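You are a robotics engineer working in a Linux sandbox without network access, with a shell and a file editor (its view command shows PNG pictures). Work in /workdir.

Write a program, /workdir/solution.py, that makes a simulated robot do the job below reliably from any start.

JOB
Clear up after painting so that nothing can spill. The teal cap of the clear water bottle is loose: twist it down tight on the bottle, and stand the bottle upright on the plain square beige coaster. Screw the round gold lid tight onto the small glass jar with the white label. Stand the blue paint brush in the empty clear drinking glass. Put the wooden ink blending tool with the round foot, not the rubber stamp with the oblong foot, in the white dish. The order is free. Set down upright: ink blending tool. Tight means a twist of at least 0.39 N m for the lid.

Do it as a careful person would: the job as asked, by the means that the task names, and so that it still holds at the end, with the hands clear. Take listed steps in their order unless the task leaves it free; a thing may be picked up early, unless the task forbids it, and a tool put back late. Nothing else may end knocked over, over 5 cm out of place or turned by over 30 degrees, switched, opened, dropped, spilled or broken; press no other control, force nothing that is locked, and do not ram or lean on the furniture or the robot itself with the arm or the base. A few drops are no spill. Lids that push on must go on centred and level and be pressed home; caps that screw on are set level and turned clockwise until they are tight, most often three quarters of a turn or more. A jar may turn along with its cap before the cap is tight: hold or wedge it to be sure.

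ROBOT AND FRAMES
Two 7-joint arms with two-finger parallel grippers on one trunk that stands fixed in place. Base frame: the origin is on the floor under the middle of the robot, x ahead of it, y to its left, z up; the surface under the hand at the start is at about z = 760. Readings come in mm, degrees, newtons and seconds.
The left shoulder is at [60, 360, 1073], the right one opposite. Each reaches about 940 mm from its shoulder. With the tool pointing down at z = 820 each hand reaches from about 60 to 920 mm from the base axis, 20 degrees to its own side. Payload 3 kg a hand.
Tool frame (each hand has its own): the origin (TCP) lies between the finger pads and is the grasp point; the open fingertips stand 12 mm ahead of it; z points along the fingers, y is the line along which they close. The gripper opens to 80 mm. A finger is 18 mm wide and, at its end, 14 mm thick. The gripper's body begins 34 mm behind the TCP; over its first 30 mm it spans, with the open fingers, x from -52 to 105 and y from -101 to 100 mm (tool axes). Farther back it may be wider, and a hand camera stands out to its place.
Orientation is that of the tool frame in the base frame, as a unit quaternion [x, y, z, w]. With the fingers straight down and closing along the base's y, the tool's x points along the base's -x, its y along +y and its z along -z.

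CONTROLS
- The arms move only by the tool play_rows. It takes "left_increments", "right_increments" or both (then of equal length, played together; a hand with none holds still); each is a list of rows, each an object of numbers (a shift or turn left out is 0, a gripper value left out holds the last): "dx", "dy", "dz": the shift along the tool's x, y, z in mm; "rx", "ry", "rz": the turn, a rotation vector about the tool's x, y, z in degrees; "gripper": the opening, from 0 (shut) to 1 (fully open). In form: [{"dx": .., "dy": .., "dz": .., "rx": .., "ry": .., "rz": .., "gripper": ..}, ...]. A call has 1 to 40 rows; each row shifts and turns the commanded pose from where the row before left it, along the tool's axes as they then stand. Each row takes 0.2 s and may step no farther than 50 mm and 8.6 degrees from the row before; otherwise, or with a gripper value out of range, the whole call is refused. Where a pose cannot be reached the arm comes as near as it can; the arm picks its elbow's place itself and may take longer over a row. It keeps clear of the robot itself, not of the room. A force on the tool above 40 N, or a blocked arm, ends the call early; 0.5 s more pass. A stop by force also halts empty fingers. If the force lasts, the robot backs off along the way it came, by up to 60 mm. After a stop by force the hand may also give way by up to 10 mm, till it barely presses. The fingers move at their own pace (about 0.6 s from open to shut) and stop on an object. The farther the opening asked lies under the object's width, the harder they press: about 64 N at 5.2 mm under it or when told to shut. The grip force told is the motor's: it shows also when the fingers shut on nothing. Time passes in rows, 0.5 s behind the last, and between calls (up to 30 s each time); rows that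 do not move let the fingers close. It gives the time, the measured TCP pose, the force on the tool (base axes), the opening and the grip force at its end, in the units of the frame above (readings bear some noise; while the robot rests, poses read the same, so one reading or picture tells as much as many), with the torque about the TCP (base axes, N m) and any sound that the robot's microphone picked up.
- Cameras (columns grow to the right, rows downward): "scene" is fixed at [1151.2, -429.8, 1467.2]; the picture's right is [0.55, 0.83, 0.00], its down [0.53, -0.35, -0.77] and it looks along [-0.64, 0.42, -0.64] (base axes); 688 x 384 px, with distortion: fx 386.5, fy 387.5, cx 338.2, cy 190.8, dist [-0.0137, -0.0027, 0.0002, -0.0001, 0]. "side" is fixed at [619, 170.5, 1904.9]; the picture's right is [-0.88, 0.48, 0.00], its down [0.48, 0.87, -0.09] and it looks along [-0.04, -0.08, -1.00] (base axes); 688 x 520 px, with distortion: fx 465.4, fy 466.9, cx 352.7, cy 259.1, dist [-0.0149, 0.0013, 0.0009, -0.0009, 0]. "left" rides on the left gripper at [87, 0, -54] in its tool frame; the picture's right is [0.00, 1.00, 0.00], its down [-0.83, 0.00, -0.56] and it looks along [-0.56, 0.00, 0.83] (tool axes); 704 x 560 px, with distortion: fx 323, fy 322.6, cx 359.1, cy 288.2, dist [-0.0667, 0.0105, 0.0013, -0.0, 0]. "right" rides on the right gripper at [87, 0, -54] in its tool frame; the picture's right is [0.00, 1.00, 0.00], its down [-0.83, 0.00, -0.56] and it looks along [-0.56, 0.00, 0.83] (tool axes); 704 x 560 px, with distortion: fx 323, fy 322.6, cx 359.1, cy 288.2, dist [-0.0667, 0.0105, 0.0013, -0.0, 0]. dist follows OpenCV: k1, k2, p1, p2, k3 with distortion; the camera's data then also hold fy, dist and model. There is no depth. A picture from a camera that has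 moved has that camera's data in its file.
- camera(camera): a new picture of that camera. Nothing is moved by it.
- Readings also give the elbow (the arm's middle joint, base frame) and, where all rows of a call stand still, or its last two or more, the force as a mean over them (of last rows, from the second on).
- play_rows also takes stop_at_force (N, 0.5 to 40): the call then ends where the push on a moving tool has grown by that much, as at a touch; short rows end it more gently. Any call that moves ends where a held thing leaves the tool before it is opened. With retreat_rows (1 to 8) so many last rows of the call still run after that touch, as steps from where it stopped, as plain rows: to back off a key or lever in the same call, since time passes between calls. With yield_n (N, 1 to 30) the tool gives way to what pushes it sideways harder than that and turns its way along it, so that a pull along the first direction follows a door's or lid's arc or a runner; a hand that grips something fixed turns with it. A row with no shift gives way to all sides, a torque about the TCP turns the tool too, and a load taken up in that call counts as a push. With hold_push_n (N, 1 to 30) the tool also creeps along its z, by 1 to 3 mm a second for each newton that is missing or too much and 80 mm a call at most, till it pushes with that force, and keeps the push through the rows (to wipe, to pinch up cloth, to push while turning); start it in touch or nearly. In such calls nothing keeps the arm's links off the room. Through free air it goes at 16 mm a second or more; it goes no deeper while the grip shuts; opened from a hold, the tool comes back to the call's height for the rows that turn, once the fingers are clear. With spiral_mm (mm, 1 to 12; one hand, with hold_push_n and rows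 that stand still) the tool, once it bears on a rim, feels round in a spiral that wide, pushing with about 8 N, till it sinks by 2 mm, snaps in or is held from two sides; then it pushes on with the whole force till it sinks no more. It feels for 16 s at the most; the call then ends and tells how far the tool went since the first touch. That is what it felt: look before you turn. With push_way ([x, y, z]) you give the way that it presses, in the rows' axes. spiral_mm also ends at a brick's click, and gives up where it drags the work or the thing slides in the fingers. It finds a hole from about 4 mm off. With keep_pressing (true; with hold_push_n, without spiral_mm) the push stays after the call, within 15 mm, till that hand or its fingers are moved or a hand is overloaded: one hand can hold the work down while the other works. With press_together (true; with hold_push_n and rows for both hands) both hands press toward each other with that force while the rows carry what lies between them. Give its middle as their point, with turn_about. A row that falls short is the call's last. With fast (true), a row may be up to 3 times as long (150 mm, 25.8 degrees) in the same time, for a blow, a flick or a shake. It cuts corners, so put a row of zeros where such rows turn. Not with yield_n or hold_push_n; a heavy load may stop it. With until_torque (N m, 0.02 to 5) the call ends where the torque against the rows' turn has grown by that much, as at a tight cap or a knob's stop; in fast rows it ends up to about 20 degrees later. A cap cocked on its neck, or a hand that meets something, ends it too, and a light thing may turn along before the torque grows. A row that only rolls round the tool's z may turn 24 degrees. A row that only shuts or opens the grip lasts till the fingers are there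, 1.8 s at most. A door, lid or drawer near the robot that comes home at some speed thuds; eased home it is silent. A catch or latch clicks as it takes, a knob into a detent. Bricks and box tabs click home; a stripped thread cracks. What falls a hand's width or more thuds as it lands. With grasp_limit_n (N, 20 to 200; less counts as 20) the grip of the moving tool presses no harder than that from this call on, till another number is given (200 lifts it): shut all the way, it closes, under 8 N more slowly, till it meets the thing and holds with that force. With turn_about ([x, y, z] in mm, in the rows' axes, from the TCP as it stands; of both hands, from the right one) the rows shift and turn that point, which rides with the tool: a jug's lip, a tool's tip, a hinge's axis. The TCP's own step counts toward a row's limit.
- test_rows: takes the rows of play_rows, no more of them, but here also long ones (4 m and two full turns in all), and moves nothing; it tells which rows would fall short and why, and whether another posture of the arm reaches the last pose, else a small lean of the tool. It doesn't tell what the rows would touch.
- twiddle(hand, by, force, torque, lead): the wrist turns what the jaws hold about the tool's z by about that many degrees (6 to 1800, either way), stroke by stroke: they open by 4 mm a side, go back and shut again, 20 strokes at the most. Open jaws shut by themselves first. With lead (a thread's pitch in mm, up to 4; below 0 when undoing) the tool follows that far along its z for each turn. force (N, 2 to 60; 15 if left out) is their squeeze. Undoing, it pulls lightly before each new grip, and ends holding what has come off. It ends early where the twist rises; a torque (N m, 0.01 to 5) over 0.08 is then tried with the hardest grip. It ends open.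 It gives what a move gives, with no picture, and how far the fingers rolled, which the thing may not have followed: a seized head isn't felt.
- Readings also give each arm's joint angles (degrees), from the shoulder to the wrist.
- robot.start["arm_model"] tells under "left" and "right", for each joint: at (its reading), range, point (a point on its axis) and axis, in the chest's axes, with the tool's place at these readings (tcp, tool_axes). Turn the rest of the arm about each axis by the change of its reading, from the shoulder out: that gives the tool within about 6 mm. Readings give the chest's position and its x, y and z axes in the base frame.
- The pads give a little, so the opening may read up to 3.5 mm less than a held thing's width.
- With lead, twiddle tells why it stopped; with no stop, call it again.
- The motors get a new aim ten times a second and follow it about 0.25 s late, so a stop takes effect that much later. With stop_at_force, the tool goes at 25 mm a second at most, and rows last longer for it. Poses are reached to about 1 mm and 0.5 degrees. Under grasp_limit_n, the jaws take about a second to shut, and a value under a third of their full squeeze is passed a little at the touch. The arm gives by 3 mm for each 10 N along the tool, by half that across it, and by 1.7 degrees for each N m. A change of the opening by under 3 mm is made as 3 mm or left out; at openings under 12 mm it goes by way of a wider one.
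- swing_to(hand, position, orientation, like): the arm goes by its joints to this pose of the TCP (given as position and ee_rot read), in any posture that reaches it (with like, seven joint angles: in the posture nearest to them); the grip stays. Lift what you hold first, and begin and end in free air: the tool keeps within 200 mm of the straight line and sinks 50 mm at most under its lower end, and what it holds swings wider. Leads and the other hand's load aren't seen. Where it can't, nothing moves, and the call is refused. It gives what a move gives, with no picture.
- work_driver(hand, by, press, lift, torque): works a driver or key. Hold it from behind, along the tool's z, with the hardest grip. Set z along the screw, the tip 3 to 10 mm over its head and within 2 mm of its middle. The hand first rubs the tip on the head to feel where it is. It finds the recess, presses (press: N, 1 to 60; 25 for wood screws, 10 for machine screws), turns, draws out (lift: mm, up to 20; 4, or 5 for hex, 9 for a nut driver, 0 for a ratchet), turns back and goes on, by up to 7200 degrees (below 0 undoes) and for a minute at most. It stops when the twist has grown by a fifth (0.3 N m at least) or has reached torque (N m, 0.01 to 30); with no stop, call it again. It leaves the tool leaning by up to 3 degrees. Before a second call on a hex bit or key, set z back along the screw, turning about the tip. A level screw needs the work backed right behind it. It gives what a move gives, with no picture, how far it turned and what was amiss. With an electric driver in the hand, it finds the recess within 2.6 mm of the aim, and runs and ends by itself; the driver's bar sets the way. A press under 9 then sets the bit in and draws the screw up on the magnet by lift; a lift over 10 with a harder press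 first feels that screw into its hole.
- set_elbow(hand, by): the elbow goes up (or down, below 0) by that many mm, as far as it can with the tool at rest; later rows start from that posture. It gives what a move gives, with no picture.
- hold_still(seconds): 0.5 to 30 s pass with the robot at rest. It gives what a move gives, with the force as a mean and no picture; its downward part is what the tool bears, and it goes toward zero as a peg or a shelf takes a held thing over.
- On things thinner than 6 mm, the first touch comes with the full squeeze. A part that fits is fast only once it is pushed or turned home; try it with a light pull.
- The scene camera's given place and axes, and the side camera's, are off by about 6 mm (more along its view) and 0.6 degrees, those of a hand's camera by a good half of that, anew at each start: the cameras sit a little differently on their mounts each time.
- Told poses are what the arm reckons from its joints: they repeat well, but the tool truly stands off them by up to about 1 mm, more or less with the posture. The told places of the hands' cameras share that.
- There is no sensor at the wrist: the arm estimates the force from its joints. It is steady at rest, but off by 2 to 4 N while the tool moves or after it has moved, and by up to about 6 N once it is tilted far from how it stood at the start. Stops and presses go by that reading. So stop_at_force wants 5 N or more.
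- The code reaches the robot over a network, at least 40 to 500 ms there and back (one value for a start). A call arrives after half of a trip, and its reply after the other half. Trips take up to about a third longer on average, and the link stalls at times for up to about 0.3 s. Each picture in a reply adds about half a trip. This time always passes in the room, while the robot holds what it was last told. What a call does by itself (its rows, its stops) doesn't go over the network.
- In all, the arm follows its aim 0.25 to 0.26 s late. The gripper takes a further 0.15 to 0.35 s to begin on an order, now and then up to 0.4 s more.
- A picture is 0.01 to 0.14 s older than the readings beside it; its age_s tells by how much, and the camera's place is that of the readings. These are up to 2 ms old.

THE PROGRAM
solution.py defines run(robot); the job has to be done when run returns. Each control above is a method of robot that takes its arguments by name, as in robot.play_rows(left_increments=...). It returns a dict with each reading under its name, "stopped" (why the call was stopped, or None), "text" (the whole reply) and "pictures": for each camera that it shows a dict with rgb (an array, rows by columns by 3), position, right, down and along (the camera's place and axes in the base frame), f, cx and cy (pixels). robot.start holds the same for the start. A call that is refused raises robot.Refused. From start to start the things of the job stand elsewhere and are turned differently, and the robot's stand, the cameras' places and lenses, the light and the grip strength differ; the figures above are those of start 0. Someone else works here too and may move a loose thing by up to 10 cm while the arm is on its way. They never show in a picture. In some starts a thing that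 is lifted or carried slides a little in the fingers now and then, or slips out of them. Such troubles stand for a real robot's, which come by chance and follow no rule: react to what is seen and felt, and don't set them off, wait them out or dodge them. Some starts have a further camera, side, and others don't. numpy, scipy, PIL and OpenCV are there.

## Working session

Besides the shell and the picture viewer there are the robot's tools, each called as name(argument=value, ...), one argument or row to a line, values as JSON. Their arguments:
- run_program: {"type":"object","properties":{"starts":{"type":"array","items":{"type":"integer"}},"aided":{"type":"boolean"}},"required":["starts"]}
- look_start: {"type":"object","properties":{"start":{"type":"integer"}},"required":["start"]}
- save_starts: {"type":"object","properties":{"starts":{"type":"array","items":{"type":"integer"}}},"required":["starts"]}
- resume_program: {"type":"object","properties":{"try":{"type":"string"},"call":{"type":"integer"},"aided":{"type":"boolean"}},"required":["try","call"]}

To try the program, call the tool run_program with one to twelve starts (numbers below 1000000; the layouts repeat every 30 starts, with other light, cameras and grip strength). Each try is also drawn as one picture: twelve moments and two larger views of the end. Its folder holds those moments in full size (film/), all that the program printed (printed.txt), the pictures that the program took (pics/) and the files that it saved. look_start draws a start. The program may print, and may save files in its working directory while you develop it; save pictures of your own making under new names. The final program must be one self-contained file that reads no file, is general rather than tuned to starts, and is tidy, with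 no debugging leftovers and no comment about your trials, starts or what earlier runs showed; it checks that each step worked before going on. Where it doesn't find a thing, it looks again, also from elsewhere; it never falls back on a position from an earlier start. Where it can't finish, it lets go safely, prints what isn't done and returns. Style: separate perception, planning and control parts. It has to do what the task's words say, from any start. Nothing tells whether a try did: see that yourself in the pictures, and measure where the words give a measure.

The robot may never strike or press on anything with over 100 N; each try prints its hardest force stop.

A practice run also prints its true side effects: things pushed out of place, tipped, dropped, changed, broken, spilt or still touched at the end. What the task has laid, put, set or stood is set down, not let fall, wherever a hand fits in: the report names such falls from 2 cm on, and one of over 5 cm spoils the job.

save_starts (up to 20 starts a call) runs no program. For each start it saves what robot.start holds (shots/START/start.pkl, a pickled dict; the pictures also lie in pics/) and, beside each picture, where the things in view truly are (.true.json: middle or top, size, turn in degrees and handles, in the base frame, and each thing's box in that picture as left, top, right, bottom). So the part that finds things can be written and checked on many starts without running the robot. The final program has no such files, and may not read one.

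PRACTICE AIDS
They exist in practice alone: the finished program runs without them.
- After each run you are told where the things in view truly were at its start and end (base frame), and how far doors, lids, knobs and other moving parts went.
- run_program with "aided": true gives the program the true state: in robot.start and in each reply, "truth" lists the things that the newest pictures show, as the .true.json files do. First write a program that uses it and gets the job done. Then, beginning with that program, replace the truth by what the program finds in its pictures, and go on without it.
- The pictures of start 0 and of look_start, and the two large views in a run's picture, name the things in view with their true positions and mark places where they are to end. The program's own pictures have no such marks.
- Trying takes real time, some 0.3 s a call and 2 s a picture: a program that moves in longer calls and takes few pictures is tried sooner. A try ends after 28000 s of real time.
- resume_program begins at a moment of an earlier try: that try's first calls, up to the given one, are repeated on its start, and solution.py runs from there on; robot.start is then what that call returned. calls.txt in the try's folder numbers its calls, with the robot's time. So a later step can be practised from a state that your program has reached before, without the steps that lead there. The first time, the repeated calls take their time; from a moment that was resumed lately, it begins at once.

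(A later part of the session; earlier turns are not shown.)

```bash
cd /workdir; cat src/a_head.py src/b_perception.py
```

```text
"""Clear up after painting, with two arms.

The program has three parts. Perception finds the things in the pictures of the
hand cameras. Planning picks hands, grasps and ways that the arms reach and that
keep clear of everything else. Control carries the plans out and checks each step.
Lengths are in mm, angles in degrees, places in the base frame.
"""
import contextlib
import copy
import itertools
from collections import Counter, namedtuple

import cv2
import numpy as np
from scipy import ndimage
from scipy.spatial.transform import Rotation

TABLE = 760.0
UP = np.array([0.0, 0.0, 1.0])
HANDS = ("left", "right")
OTHER = {"left": "right", "right": "left"}


def heading(angle):
    """Level unit vector(s) at the given angle(s) from the base's x."""
    angle = np.radians(angle)
    return np.stack([np.cos(angle), np.sin(angle), np.zeros_like(angle)], -1)


def unit(vector):
    return vector / np.linalg.norm(vector, axis=-1, keepdims=True)


def apart(a, b):
    """Level distance between two places."""
    return float(np.hypot(a[0] - b[0], a[1] - b[1]))


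def combinations(*values):
    """Every combination of the values, one to a row."""
    return np.array(list(itertools.product(*values)), float)


# ======================================================================================
# Perception
# ======================================================================================

Sighting = namedtuple("Sighting", "x y yaw score")

# A cue is a contrast that a thing shows along a line of points (in its own frame).
# "step": the channel is higher inside; "edge": it differs; "ridge": it peaks on the line.
Cue = namedtuple("Cue", "form channel contrast points normals weight width", defaults=(1.0, 0.0))

# Where `mark` lights up over `patch`, seen at `height`, the cues of the thing are tried.
# Their score has to reach `least`; the weakest cue makes up the share `strictness` of it.
Look = namedtuple("Look", "mark height patch yaws cues least strictness", defaults=(0.25,))

# A thing as one view has it: its cues from there, the size of a pixel on it, and how much that view counts.
Aspect = namedtuple("Aspect", "view cues pixel weight")

AREA = ((330.0, 930.0), (-640.0, 720.0))
MAP_CELL = 4.0
CHANNEL_STEP = np.float32(1 / 4096)

# Outline of a black finger pad as its hand's camera sees it (tool frame, y from the pad's face).
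PAD = np.array([(6.4, -0.1, 12), (6.4, 10.8, 12), (7.5, 9.9, -3.8), (-8.5, 8.4, -4.9),
                (-8.5, 0.1, -4.8), (-8.5, 0.2, 1.4), (-8.5, 1.9, 4.1), (-8.5, 0, 6.7),
                (-7.7, 0.5, 12), (-2.4, -0.1, 12), (0.5, 1.1, 12), (3.4, -0.1, 12)])


def ramp(values, low, high):
    return np.clip((values - low) / (high - low), 0.0, 1.0)


def mean_seen(values, axis, prior=0.0):
    """Mean over what was seen (not NaN); `prior` zeros are counted in."""
    count = np.isfinite(values).sum(axis)
    return np.nansum(values, axis) / np.maximum(count + prior, 1e-6)


def packed(**channels):
    """Channels of a picture as whole numbers of CHANNEL_STEP, to save memory."""
    return {name: np.rint(channel / CHANNEL_STEP).astype(np.int16) for name, channel in channels.items()}


class View:
    """One picture of a hand camera, with the tool's pose and opening at that time."""

    def __init__(self, hand, picture, tcp, axes, opening):
        self.hand, self.picture, self.tcp, self.axes, self.opening = hand, picture, tcp, axes, opening
        self.eye = np.array(picture["position"], float)
        self.frame = np.array([picture["right"], picture["down"], picture["along"]], float)
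        log = np.log(cv2.GaussianBlur(picture["rgb"].astype(np.float32), (0, 0), 0.7) + 5.0)
        self.channels = packed(light=log.mean(-1), red=log[..., 0] - log[..., 1], blue=log[..., 2] - log[..., 1])
        self.hidden = np.zeros(log.shape[:2], np.uint8)

    def pixels(self, points):
        """Columns and rows of points; far outside the picture where they are not in sight."""
        cam = self.picture
        x, y, z = np.moveaxis(((points - self.eye) @ self.frame.T).astype(np.float32), -1, 0)
        ahead = z > 5.0
        x, y = x / np.where(ahead, z, 1e4), y / np.where(ahead, z, 1e4)
        k1, k2, p1, p2, k3 = (float(k) for k in cam.get("dist", np.zeros(5)))
        r2 = x * x + y * y
        radial = 1 + r2 * (k1 + r2 * (k2 + r2 * k3))
        u = cam["cx"] + cam["f"] * (x * radial + 2 * p1 * x * y + p2 * (r2 + 2 * x * x))
        v = cam["cy"] + cam.get("fy", cam["f"]) * (y * radial + p1 * (r2 + 2 * y * y) + 2 * p2 * x * y)
        return np.where(ahead, u, -1e4).clip(-1e4, 1e4), np.where(ahead, v, -1e4).clip(-1e4, 1e4)

    def sample(self, channel, points):
        """The channel at the points; NaN where they are hidden or out of the picture."""
        u, v = (a.reshape(-1, a.shape[-1]).astype(np.float32) for a in self.pixels(points))
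        values = cv2.remap(self.channels[channel], u, v, cv2.INTER_LINEAR) * CHANNEL_STEP
        values[cv2.remap(self.hidden, u, v, cv2.INTER_LINEAR, borderValue=255) > 0] = np.nan
        return values.reshape(points.shape[:-1])

    def developed(self, mount, table_colour):
        """The view with the camera's place and colour cast corrected, and the hand blanked out."""
        light, red, blue = (self.channels[name] * CHANNEL_STEP for name in ("light", "red", "blue"))
        red, blue = red - table_colour[0], blue - table_colour[1]
        lit = ramp(light + np.maximum(np.abs(red), np.abs(blue)) / 2, 2.7, 3.2)
        smooth = cv2.GaussianBlur(light, (0, 0), 1.0)
        slope = np.hypot(*np.gradient(smooth))
        groove = cv2.morphologyEx(light, cv2.MORPH_BLACKHAT, np.ones((9, 9), np.uint8))
        crest = cv2.morphologyEx(light, cv2.MORPH_TOPHAT, np.ones((13, 13), np.uint8))
        gold = ramp(-blue, 0.1, 1.0) * ramp(red, -0.2, 0.0) * lit
        view = copy.copy(self)
        view.eye = self.eye + self.axes @ mount
        view.channels = packed(
            light=light, dark=-light, red=red, blue=blue,
            teal=ramp(-red, 0.3, 1.1) * ramp(blue, -0.2, 0.0) * lit,
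            gold=cv2.morphologyEx(gold, cv2.MORPH_CLOSE, np.ones((1, 5), np.uint8)),
            warm=ramp(red - 0.3 * blue, 0.0, 0.5) * ramp(-blue, -0.1, 0.05) * lit,
            navy=ramp(blue - red, 0.3, 0.8) * ramp(blue, 0.4, 0.6),
            pale=ramp(blue, 0.1, 0.3) * lit,
            groove=ramp(groove, 0.06, 0.3) * lit,
            crest=ramp(crest, 0.06, 0.3) * lit,
            bare=(np.abs(red - 0.04) < 0.16) & (np.abs(blue + 0.15) < 0.28) & (light > 3.4) & (slope < 0.06),
            bulky=(np.abs(red) > 0.55) | (blue < -0.6) | (light < 3.2),
            border=ramp(slope, 0.015, 0.06))
        half = self.opening / 2
        finger = np.vstack([combinations((-11, 10), (half - 2, half + 17), (13, -7)),
                            combinations((-13, 13), (half, half + 29), (-22, -34))])
        palm = combinations((-20, 21), np.linspace(-100, 100, 9), (-33,))
        return view.without([self.tcp + part @ self.axes.T for part in (finger, finger * (1, -1, 1), palm)])

    def over(self, support):
        """The same view, for things that stand on a support of this height."""
        view = copy.copy(self)
        view.eye = self.eye - support * UP
        return view

    def without(self, bodies):
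        """The same view, with what these convex point sets hide blanked out."""
        view = copy.copy(self)
        view.hidden = self.hidden.copy()
        for body in bodies:
            corners = np.stack(self.pixels(body), -1)
            corners = corners[corners[:, 0] > -1e4]
            if len(corners) > 2:
                cv2.fillConvexPoly(view.hidden, cv2.convexHull(corners.astype(np.int32)), 255)
        return view


def climb(score, start, steps, rounds):
    """Coarse-to-fine grid search; `score` gets the trials and the present share of the steps."""
    best = np.array(start, float)
    pattern = combinations(*[np.arange(-2, 3) * step if step else (0,) for step in steps])
    for level in range(rounds):
        trials = best + pattern / 2 ** level
        best = trials[np.argmax(score(trials, 0.5 ** level))]
    return best


def camera_mount(views):
    """How far a hand's camera sits from its told place (tool frame), from its own finger pads."""
    shares = np.linspace(0.15, 0.85, 4)[:, None, None]
    sides = np.roll(PAD, -1, 0) - PAD
    weights = np.tile(np.linalg.norm(sides, axis=1), len(shares))

    def score(shifts, share):
        total = 0.0
        for view, mirror in itertools.product(views, ((1, 1, 1), (1, -1, 1))):
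            points = PAD + shares * sides + (0, view.opening / 2, 0)
            outward = unit(np.cross(sides, points - (view.eye - view.tcp) @ view.axes))
            light = []
            for way in (1, -1):
                probes = ((points + way * max(3 * share, 0.5) * outward) * mirror).reshape(-1, 3)
                light.append(view.sample("light", view.tcp + (probes - shifts[:, None]) @ view.axes.T))
            total = total + np.nan_to_num(np.tanh((np.exp(light[0]) - np.exp(light[1])) / 60)) @ weights
        return total

    coarse = combinations(*[np.arange(-12, 13, 2)] * 3)
    return climb(lambda shifts, share: score(shifts, share / 2),
                 coarse[np.argmax(score(coarse, 0.6))], (1, 1, 1), 5)


def level_grid(bounds, cell, height):
    xs, ys = (np.arange(low, high, cell) for low, high in bounds)
    return np.stack(np.broadcast_arrays(xs[:, None], ys[None], TABLE + height), -1)


def table_colour(views):
    """The table's red and blue shares in one camera's pictures."""
    grid = level_grid(((480, 760), (-550, 600)), 8, 0)
    return [float(np.nanmedian([view.sample(channel, grid) for view in views]))
            for channel in ("red", "blue")]


def circle(radius, height, count=48):
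    normals = heading(np.arange(count) * 360 / count)
    return normals * radius + UP * height, normals


def oblong(length, width, height, corner=4.0):
    """The four sides of a level rectangle, each as points and outward normals."""
    sides = []
    for angle, reach, span in ((0, length, width), (90, width, length),
                               (180, length, width), (270, width, length)):
        along = np.linspace(corner - span / 2, span / 2 - corner, 12)[:, None]
        normals = np.tile(heading(angle), (12, 1))
        sides.append((normals * reach / 2 + along * heading(angle + 90) + UP * height, normals))
    return sides


def silhouette(profile, eye):
    """Outline of a turned shape, given as (height, radius) pairs, as seen from the eye."""
    known = np.array(profile, float)
    heights = np.linspace(known[0, 0], known[-1, 0], int(np.ptp(known[:, 0]) / 3) + 2)
    radii = np.interp(heights, *known.T)
    points, normals = (np.vstack(part) for part in zip(*map(circle, radii, heights)))
    rays = points - eye
    crossings = eye[:2] + rays[:, None, :2] * ((heights - eye[2]) / rays[:, 2:])[..., None]
    outer = (np.linalg.norm(crossings, axis=-1) > radii - 0.05).all(1)
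    return points[outer], normals[outer]


def flanks(profile, eye, axis):
    """Both sides of a turned shape that lies along an axis, as seen from the eye."""
    known = np.array(profile, float)
    heights = np.linspace(known[0, 0], known[-1, 0], 20)[:, None]
    middles, radii = axis.foot + heights * axis.way, np.interp(heights, *known.T)
    across = unit(np.cross(axis.way, middles - eye))
    return np.vstack([middles + radii * across, middles - radii * across]), np.vstack([across, -across])


def stroke(start, end, height, count):
    """A line along a thing's own x, with normals across it."""
    points = np.linspace((start, 0, height), (end, 0, height), count)
    return points, np.tile(heading(90), (count, 1))


def disc_patch(radius):
    points = combinations(*[np.arange(-radius, radius + 1, 2)] * 2)
    return points[np.hypot(*points.T) <= radius]


def box_patch(length, width):
    return combinations(np.arange(-length / 2, length / 2 + 1, 2), np.arange(-width / 2, width / 2 + 1, 2))


def frame_patch(length, width):
    points = box_patch(length, width)
    return points[(np.abs(points) > (length / 2 - 1.5, width / 2 - 1.5)).any(1)]


TOOL_PROFILE = ((10, 17), (16, 17), (21, 9), (58, 11), (70, 6.5))
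# Of things that lie along their own x: the middle of the foot, and the way from there to the top.
Axis = namedtuple("Axis", "foot way")
LYING = {"brush": Axis(np.array([-100.0, 0, 4.3]), heading(0)),
         "fallen tool": Axis(np.array([-35.0, 0, 18.5]), np.array([0.99, 0, -0.13])),
         "fallen bottle": Axis(np.array([-87.0, 0, 28.0]), heading(0))}
BOTTLE_HULL = np.vstack([circle(radius, height, 16)[0] for height, radius in ((0, 31), (125, 31), (180, 19))])


def bottle_cues(eye):
    return [Cue("step", "teal", 0.5, *silhouette(((151, 16), (172, 16)), eye))]


def lid_cues(eye):
    return [Cue("step", "gold", 0.5, *silhouette(((0, 23.5), (14.5, 23.5)), eye))]


def closed_jar_cues(eye):
    """The lid is gold from its outline to its middle, unlike the ring on the neck of the open jar."""
    return [Cue("step", "gold", 0.4, *silhouette(((77, 23.5), (91.5, 23.5)), eye)),
            Cue("step", "gold", 0.4, *circle(23.5, 91.5), width=10.0)]


def jar_cues(eye):
    return [Cue("ridge", "warm", 0.4, *circle(22.3, 70), width=2.0)]


def tool_cues(eye):
    return [Cue("step", "warm", 0.4, *silhouette(TOOL_PROFILE, eye))]


def fallen_tool_cues(eye):
    """From an end, four stretches of the wood's outline; from the side, its foot, shaft, foam and top."""
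    axis = LYING["fallen tool"]
    if abs(unit(eye) @ axis.way) > 0.55:
        frame = np.array([np.cross(heading(90), axis.way), heading(90), axis.way])
        outline = np.array(silhouette(TOOL_PROFILE, frame @ (eye - axis.foot))) @ frame
        return [Cue("step", "warm", 0.4, axis.foot + points, normals)
                for points, normals in np.array_split(outline, 4, 1)]
    return [Cue("step", "warm", 0.4, *flanks(TOOL_PROFILE[:2], eye, axis)),
            Cue("step", "warm", 0.4, *flanks(TOOL_PROFILE[2:], eye, axis), weight=2.0),
            Cue("step", "blue", 0.2, *flanks(((1, 17), (7, 17)), eye, axis), width=1.0),
            Cue("step", "warm", 0.4, (axis.foot + 72 * axis.way)[None], axis.way[None], width=1.0)]


def fallen_bottle_cues(eye):
    axis = LYING["fallen bottle"]
    return [Cue("step", "teal", 0.5, *flanks(((157, 16), (173, 16)), eye, axis)),
            Cue("step", "blue", 0.2, *flanks(((5, 28), (112, 28), (140, 16)), eye, axis), width=2.0)]


def stamp_cues(eye):
    return ([Cue("step", "warm", 0.4, *side) for side in oblong(52, 32, 14)]
            + [Cue("step", "red", 0.2, *silhouette(((44, 11), (53, 15), (63, 10)), eye), weight=2.0)])


def glass_cues(eye):
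    return [Cue("ridge", "dark", 0.12, *circle(34.3, 99.5, 72), width=2.0)]


def coaster_cues(eye):
    return [Cue("edge", "light", 0.15, *side) for side in oblong(90, 90, 4)]


def dish_cues(eye):
    rim = oblong(127, 92, 32, 14)
    wall = [np.vstack(part) for part in zip(*oblong(130, 95, 30, 14))]
    return ([Cue("ridge", "light", 0.15, *side, width=1.5) for side in rim]
            + [Cue("step", "dark", 0.4, points - 2 * normals, normals) for points, normals in rim]
            + [Cue("step", "blue", 0.15, *wall, weight=2.0, width=4.0)])


def brush_cues(eye):
    """The brush lies along its own x: a tapered blue handle, then a ferrule, then the bristles."""
    ends = np.array([[-100.0, 0, 3], [50.0, 0, 8]]), heading([180.0, 0.0])
    return [Cue("ridge", "blue", 0.4, *stroke(-92, 42, 4, 24), weight=4.0, width=4.5),
            Cue("step", "blue", 0.4, *flanks(((8, 2.2), (95, 4.2), (142, 4.0)), eye, LYING["brush"]), weight=4.0),
            Cue("ridge", "red", 0.12, *stroke(82, 92, 5, 5), weight=2.0, width=4.5),
            Cue("step", "blue", 0.5, *ends, weight=3.0, width=2.0)]


LOOKS = {
    "bottle": Look("teal", 168, disc_patch(14), (0,), bottle_cues, 0.45),
    "lid": Look("gold", 12, disc_patch(22), (0,), lid_cues, 0.5),
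    "closed jar": Look("gold", 88, disc_patch(22), (0,), closed_jar_cues, 0.5),
    "jar": Look("warm", 70, circle(22.3, 0)[0][:, :2], (0,), jar_cues, 0.4),
    "tool": Look("warm", 55, disc_patch(8), (0,), tool_cues, 0.4),
    "stamp": Look("warm", 14, box_patch(48, 28), range(0, 180, 15), stamp_cues, 0.3),
    "glass": Look("groove", 99.5, circle(34.3, 0, 120)[0][:, :2], (0,), glass_cues, 0.4),
    "coaster": Look("border", 4, frame_patch(90, 90), range(0, 90, 5), coaster_cues, 0.55, 0.6),
    "dish": Look("crest", 32, frame_patch(127, 92), range(0, 180, 4), dish_cues, 0.4),
    "brush": Look("navy", 4, stroke(-96, 46, 0, 72)[0][:, :2], range(0, 360, 3), brush_cues, 0.5),
    "fallen tool": Look("warm", 18, box_patch(56, 16) + (4, 0), range(0, 180, 12), fallen_tool_cues, 0.42),
    "fallen bottle": Look("pale", 28, box_patch(130, 46) - (20, 0), range(0, 180, 6), fallen_bottle_cues, 0.5, 0.6),
}


def placed(points, poses):
    """A thing's own points at each pose (x, y, yaw) on the table."""
    forward, leftward = heading(poses[:, 2])[:, None], heading(poses[:, 2] + 90)[:, None]
    origins = poses[:, None] * (1, 1, 0) + UP * TABLE
    return origins + points[:, :1] * forward + points[:, 1:2] * leftward + points[:, 2:] * UP


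def cue_response(view, cue, place, reach):
    """How well each point of a cue shows, up to 1; `place` takes own points into the room."""
    inner, outer = (view.sample(cue.channel, place(cue.points + way * (reach + cue.width) * cue.normals))
                    for way in (-1, 1))
    if cue.form == "step":
        return np.tanh((inner - outer) / cue.contrast)
    middle = view.sample(cue.channel, place(cue.points))
    if cue.form == "ridge":
        return np.tanh((middle - np.maximum(inner, outer)) / cue.contrast).clip(-0.2)
    deeper = view.sample(cue.channel, place(cue.points - (reach + 8) * cue.normals))
    change = np.maximum(np.abs(inner - outer), inner - middle)
    return np.tanh(change / cue.contrast) * np.exp(-np.abs(inner - deeper) / cue.contrast / 2)


def evidence(aspects, poses, share):
    """For each cue and pose: how well the cue shows in the aspects, and how much of it is in sight."""
    total = 0.0
    for view, cues, pixel, weight in aspects:
        reach = max(4 * share, 1.5 * pixel)
        responses = [cue_response(view, cue, lambda points: placed(points, poses), reach) for cue in cues]
        total = total + weight * np.array([[np.nan_to_num(response).mean(1) for response in responses],
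                                           [np.isfinite(response).mean(1) for response in responses]])
    return total


def fit(look, views, guess):
    """The pose near the guess at which the thing's cues show best in the nearest views."""
    foot = np.array([guess[0], guess[1], TABLE])
    axes = np.array([heading(guess[2]), heading(guess[2] + 90), UP])
    middle, enough = foot + UP * look.height, 0.55 * min(len(views), 2)
    views = [view for view in views if np.isfinite(view.sample("light", middle + look.patch @ axes[:2])).any()]
    pixels = [np.linalg.norm(view.eye - middle) / view.picture["f"] for view in views]
    aspects = [Aspect(views[i], look.cues(axes @ (views[i].eye - foot)), pixels[i], (min(pixels) / pixels[i]) ** 2)
               for i in np.argsort(pixels)[:4]]
    if not aspects:
        return Sighting(*guess, 0.0)
    weights = np.array([cue.weight for cue in aspects[0].cues])
    steps = np.array([2.5, 2.5, 0 if len(look.yaws) == 1 else look.yaws[1] / 3])

    def score(sums, shown):
        worst = np.where(shown > 0.4, sums / np.maximum(shown, 0.4), 0.7).min(0)
        mean = weights @ sums / np.maximum(weights @ shown, enough * weights.sum())
        return mean - look.strictness * np.maximum(mean - worst, 0)

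    def improved(aspects, pose, scale, rounds):
        return climb(lambda poses, share: score(*evidence(aspects, poses, scale * share)), pose, scale * steps, rounds)

    # The two cameras disagree by a few millimetres, so each makes the fine fit by itself.
    rough = improved(aspects, improved(aspects, guess, 1.0, 1), 1.0, 1)
    cameras = list(filter(None, ([aspect for aspect in aspects if aspect.view.hand == hand] for hand in HANDS)))
    poses = [improved(own, rough, 0.5, 4) for own in cameras]
    found = np.array([evidence(own, pose[None], 0.4) for own, pose in zip(cameras, poses)])
    trust = (found[:, 0, :, 0] @ weights).clip(1e-3)
    return Sighting(*np.average(poses, 0, trust), float(score(*found.sum(0))[0]))


def guesses(look, views, bounds, count):
    """The poses within the bounds at which the thing's mark covers its patch best.

    It counts against a pose if the mark also shows inside a ring, or beside an oblong patch.
    """
    radii = np.linalg.norm(look.patch, axis=1)
    cell, half = 2.0, int(radii.max() / 2) + 7
    grid = level_grid([(low - half * cell, high + half * cell) for low, high in bounds], cell, look.height)
    marks = mean_seen(np.array([view.sample(look.mark, grid) for view in views]), 0, 0.5).astype(np.float32)
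    cover, yaws = np.full_like(marks, -1.0), np.zeros_like(marks)
    for yaw in look.yaws:
        cells = np.rint(placed(np.pad(look.patch, ((0, 0), (0, 1))), np.array([[0, 0, yaw]]))[0, :, :2] / cell)
        kernel = np.zeros((2 * half + 1,) * 2, np.float32)
        kernel[tuple(cells.astype(int).T + half)] = 1
        kernel /= kernel.sum()
        if radii.min() > 10:
            hollow = np.zeros_like(kernel)
            hollow[tuple(np.rint(0.75 * cells).astype(int).T + half)] = 1
            kernel -= 0.7 * hollow / hollow.sum()
        elif len(look.yaws) > 1:
            halo = np.abs(ndimage.distance_transform_edt(kernel == 0) - 5) < 1
            kernel -= 0.9 * halo / halo.sum()
        trial = cv2.filter2D(marks, -1, kernel)
        yaws[trial > cover] = yaw
        cover = np.maximum(cover, trial)
    grid, yaws, cover = (part[half:-half, half:-half] for part in (grid, yaws, cv2.GaussianBlur(cover, (0, 0), 0.8)))
    found = []
    for _ in range(count):
        i, j = np.unravel_index(np.argmax(cover), cover.shape)
        if cover[i, j] < 0.06:
            break
        found.append((grid[i, j, 0], grid[i, j, 1], float(yaws[i, j])))
        cover[max(i - 7, 0):i + 8, max(j - 7, 0):j + 8] = 0
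    return found


def sightings(kind, views, near=None, within=np.inf):
    """Places where a thing of this kind may be, the likeliest first."""
    look = LOOKS[kind]
    bounds = AREA if near is None else [(near[axis] - within, near[axis] + within) for axis in (0, 1)]
    poses = guesses(look, views, bounds, 8)
    if near is not None:
        poses.insert(0, near[:3])
    if kind in LYING:
        middle = look.patch[:, 0].mean()
        poses += [(*((x, y) + 2 * middle * heading(yaw)[:2]), yaw + 180) for x, y, yaw in poses]
    fits = [fit(look, views, guess) for guess in poses]
    return sorted(fits, key=lambda sighting: -sighting.score)


def find(kind, views, near=None, within=np.inf, away_from=()):
    """The best sighting that is good enough and not at one of the given places, or None.

    Less is asked of a thing that is expected within a small area.
    """
    least = LOOKS[kind].least * (0.75 if within < 30 else 1.0)
    for sighting in sightings(kind, views, near, within):
        if (sighting.score >= least and apart(sighting, near or sighting) <= within
                and all(apart(sighting, place) > 28 for place in away_from)):
            return sighting
    return None


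def lid_sag(view, underside):
    """How far the lid in the hand hangs below the place where its underside should be."""
    sags, cue = np.arange(-1, 11, 0.5), lid_cues(view.eye - underside)[0]
    shown = cue_response(view, cue, lambda points: underside - sags[:, None, None] * UP + points, 1.0)
    return float(sags[np.argmax(mean_seen(shown, 1))])


def brush_stands_in(glass, views):
    """Whether a blue handle runs from the floor of the glass out over its rim."""
    middle = np.array([glass.x, glass.y, TABLE])
    feet = middle + np.vstack([circle(radius, 11, count)[0] for radius, count in ((0, 1), (12, 8), (24, 16))])
    ways = unit(middle + circle(29, 100, 48)[0][:, None] - feet)
    lines = (feet[:, None] + ways[:, :, None] * np.linspace(50, 145, 16)[:, None]).reshape(-1, 16, 3)
    shown = []
    for view in sorted(views, key=lambda view: apart(view.eye, glass))[:3]:
        across = unit(np.cross(ways.reshape(-1, 1, 3), lines - view.eye))
        cue = Cue("ridge", "blue", 0.4, lines, across, width=4.0)
        shown.append(np.nan_to_num(cue_response(view, cue, lambda points: points, 4.0)).mean(1))
    return np.mean(shown, 0).max() > 0.3


def find_all(views, earlier):
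    """Sightings of all the things that the views show, given the earlier ones."""
    def search(kind, views=views, away_from=()):
        anywhere = find(kind, views, away_from=away_from)
        again = kind in earlier and find(kind, views, earlier[kind], 15.0, away_from)
        return again if again and not (anywhere and anywhere.score > 1.3 * again.score) else anywhere

    found = {kind: search(kind) for kind in ("bottle", "brush", "lid", "closed jar", "glass", "dish")}
    bottles = placed(BOTTLE_HULL, np.array([found["bottle"][:3]])) if found["bottle"] else []
    found["coaster"] = search("coaster", [view.without(bottles) for view in views])
    if found["lid"] and found["closed jar"]:
        found[min("lid", "closed jar", key=lambda kind: found[kind].score)] = None
    if found["closed jar"] is None:
        found["jar"] = search("jar")
    gold = [found[kind] for kind in ("closed jar", "jar", "lid") if found.get(kind)]
    found["stamp"] = search("stamp", away_from=gold)
    others = gold + [found["stamp"]] * bool(found["stamp"])
    found["tool"] = search("tool", away_from=others)
    for kind in ("tool", "bottle"):
        upright = found[kind].score if found[kind] else 0.0
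        fallen = find(f"fallen {kind}", views, away_from=others) if upright < 0.6 else None
        if fallen and fallen.score > upright:
            found[kind], found[f"fallen {kind}"] = None, fallen
    if found["glass"] and brush_stands_in(found["glass"], views):
        found["brush"], found["standing brush"] = None, found["glass"]
    return {kind: sighting for kind, sighting in found.items() if sighting}


def missing(things):
    """Whether a thing of the job is not among the sightings."""
    wanted = (("bottle", "fallen bottle"), ("tool", "fallen tool"), ("coaster",), ("dish",), ("glass",),
              ("brush", "standing brush"), ("jar", "closed jar"), ("lid", "closed jar"))
    return not all(things.keys() & kinds for kinds in wanted)


def table_map(views):
    """Over a grid on the table: where it is bare, where covered, and where by something bulky."""
    grid = level_grid(AREA, MAP_CELL, 0)
    bare = np.any([view.sample("bare", grid) > 0.5 for view in views], 0)
    regions = ndimage.label(ndimage.binary_opening(ndimage.median_filter(bare, 3), iterations=2))[0]
    bare = (regions > 0) & (np.bincount(regions.ravel())[regions] * MAP_CELL ** 2 > 100 ** 2)
    covered = ndimage.binary_opening(np.maximum.accumulate(bare, axis=0) & ~bare, iterations=2)
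    bulky = mean_seen(np.array([view.sample("bulky", grid + 15 * UP) for view in views]), 0) > 0.6
    return grid, bare, covered, ndimage.binary_opening(covered & bulky)
```

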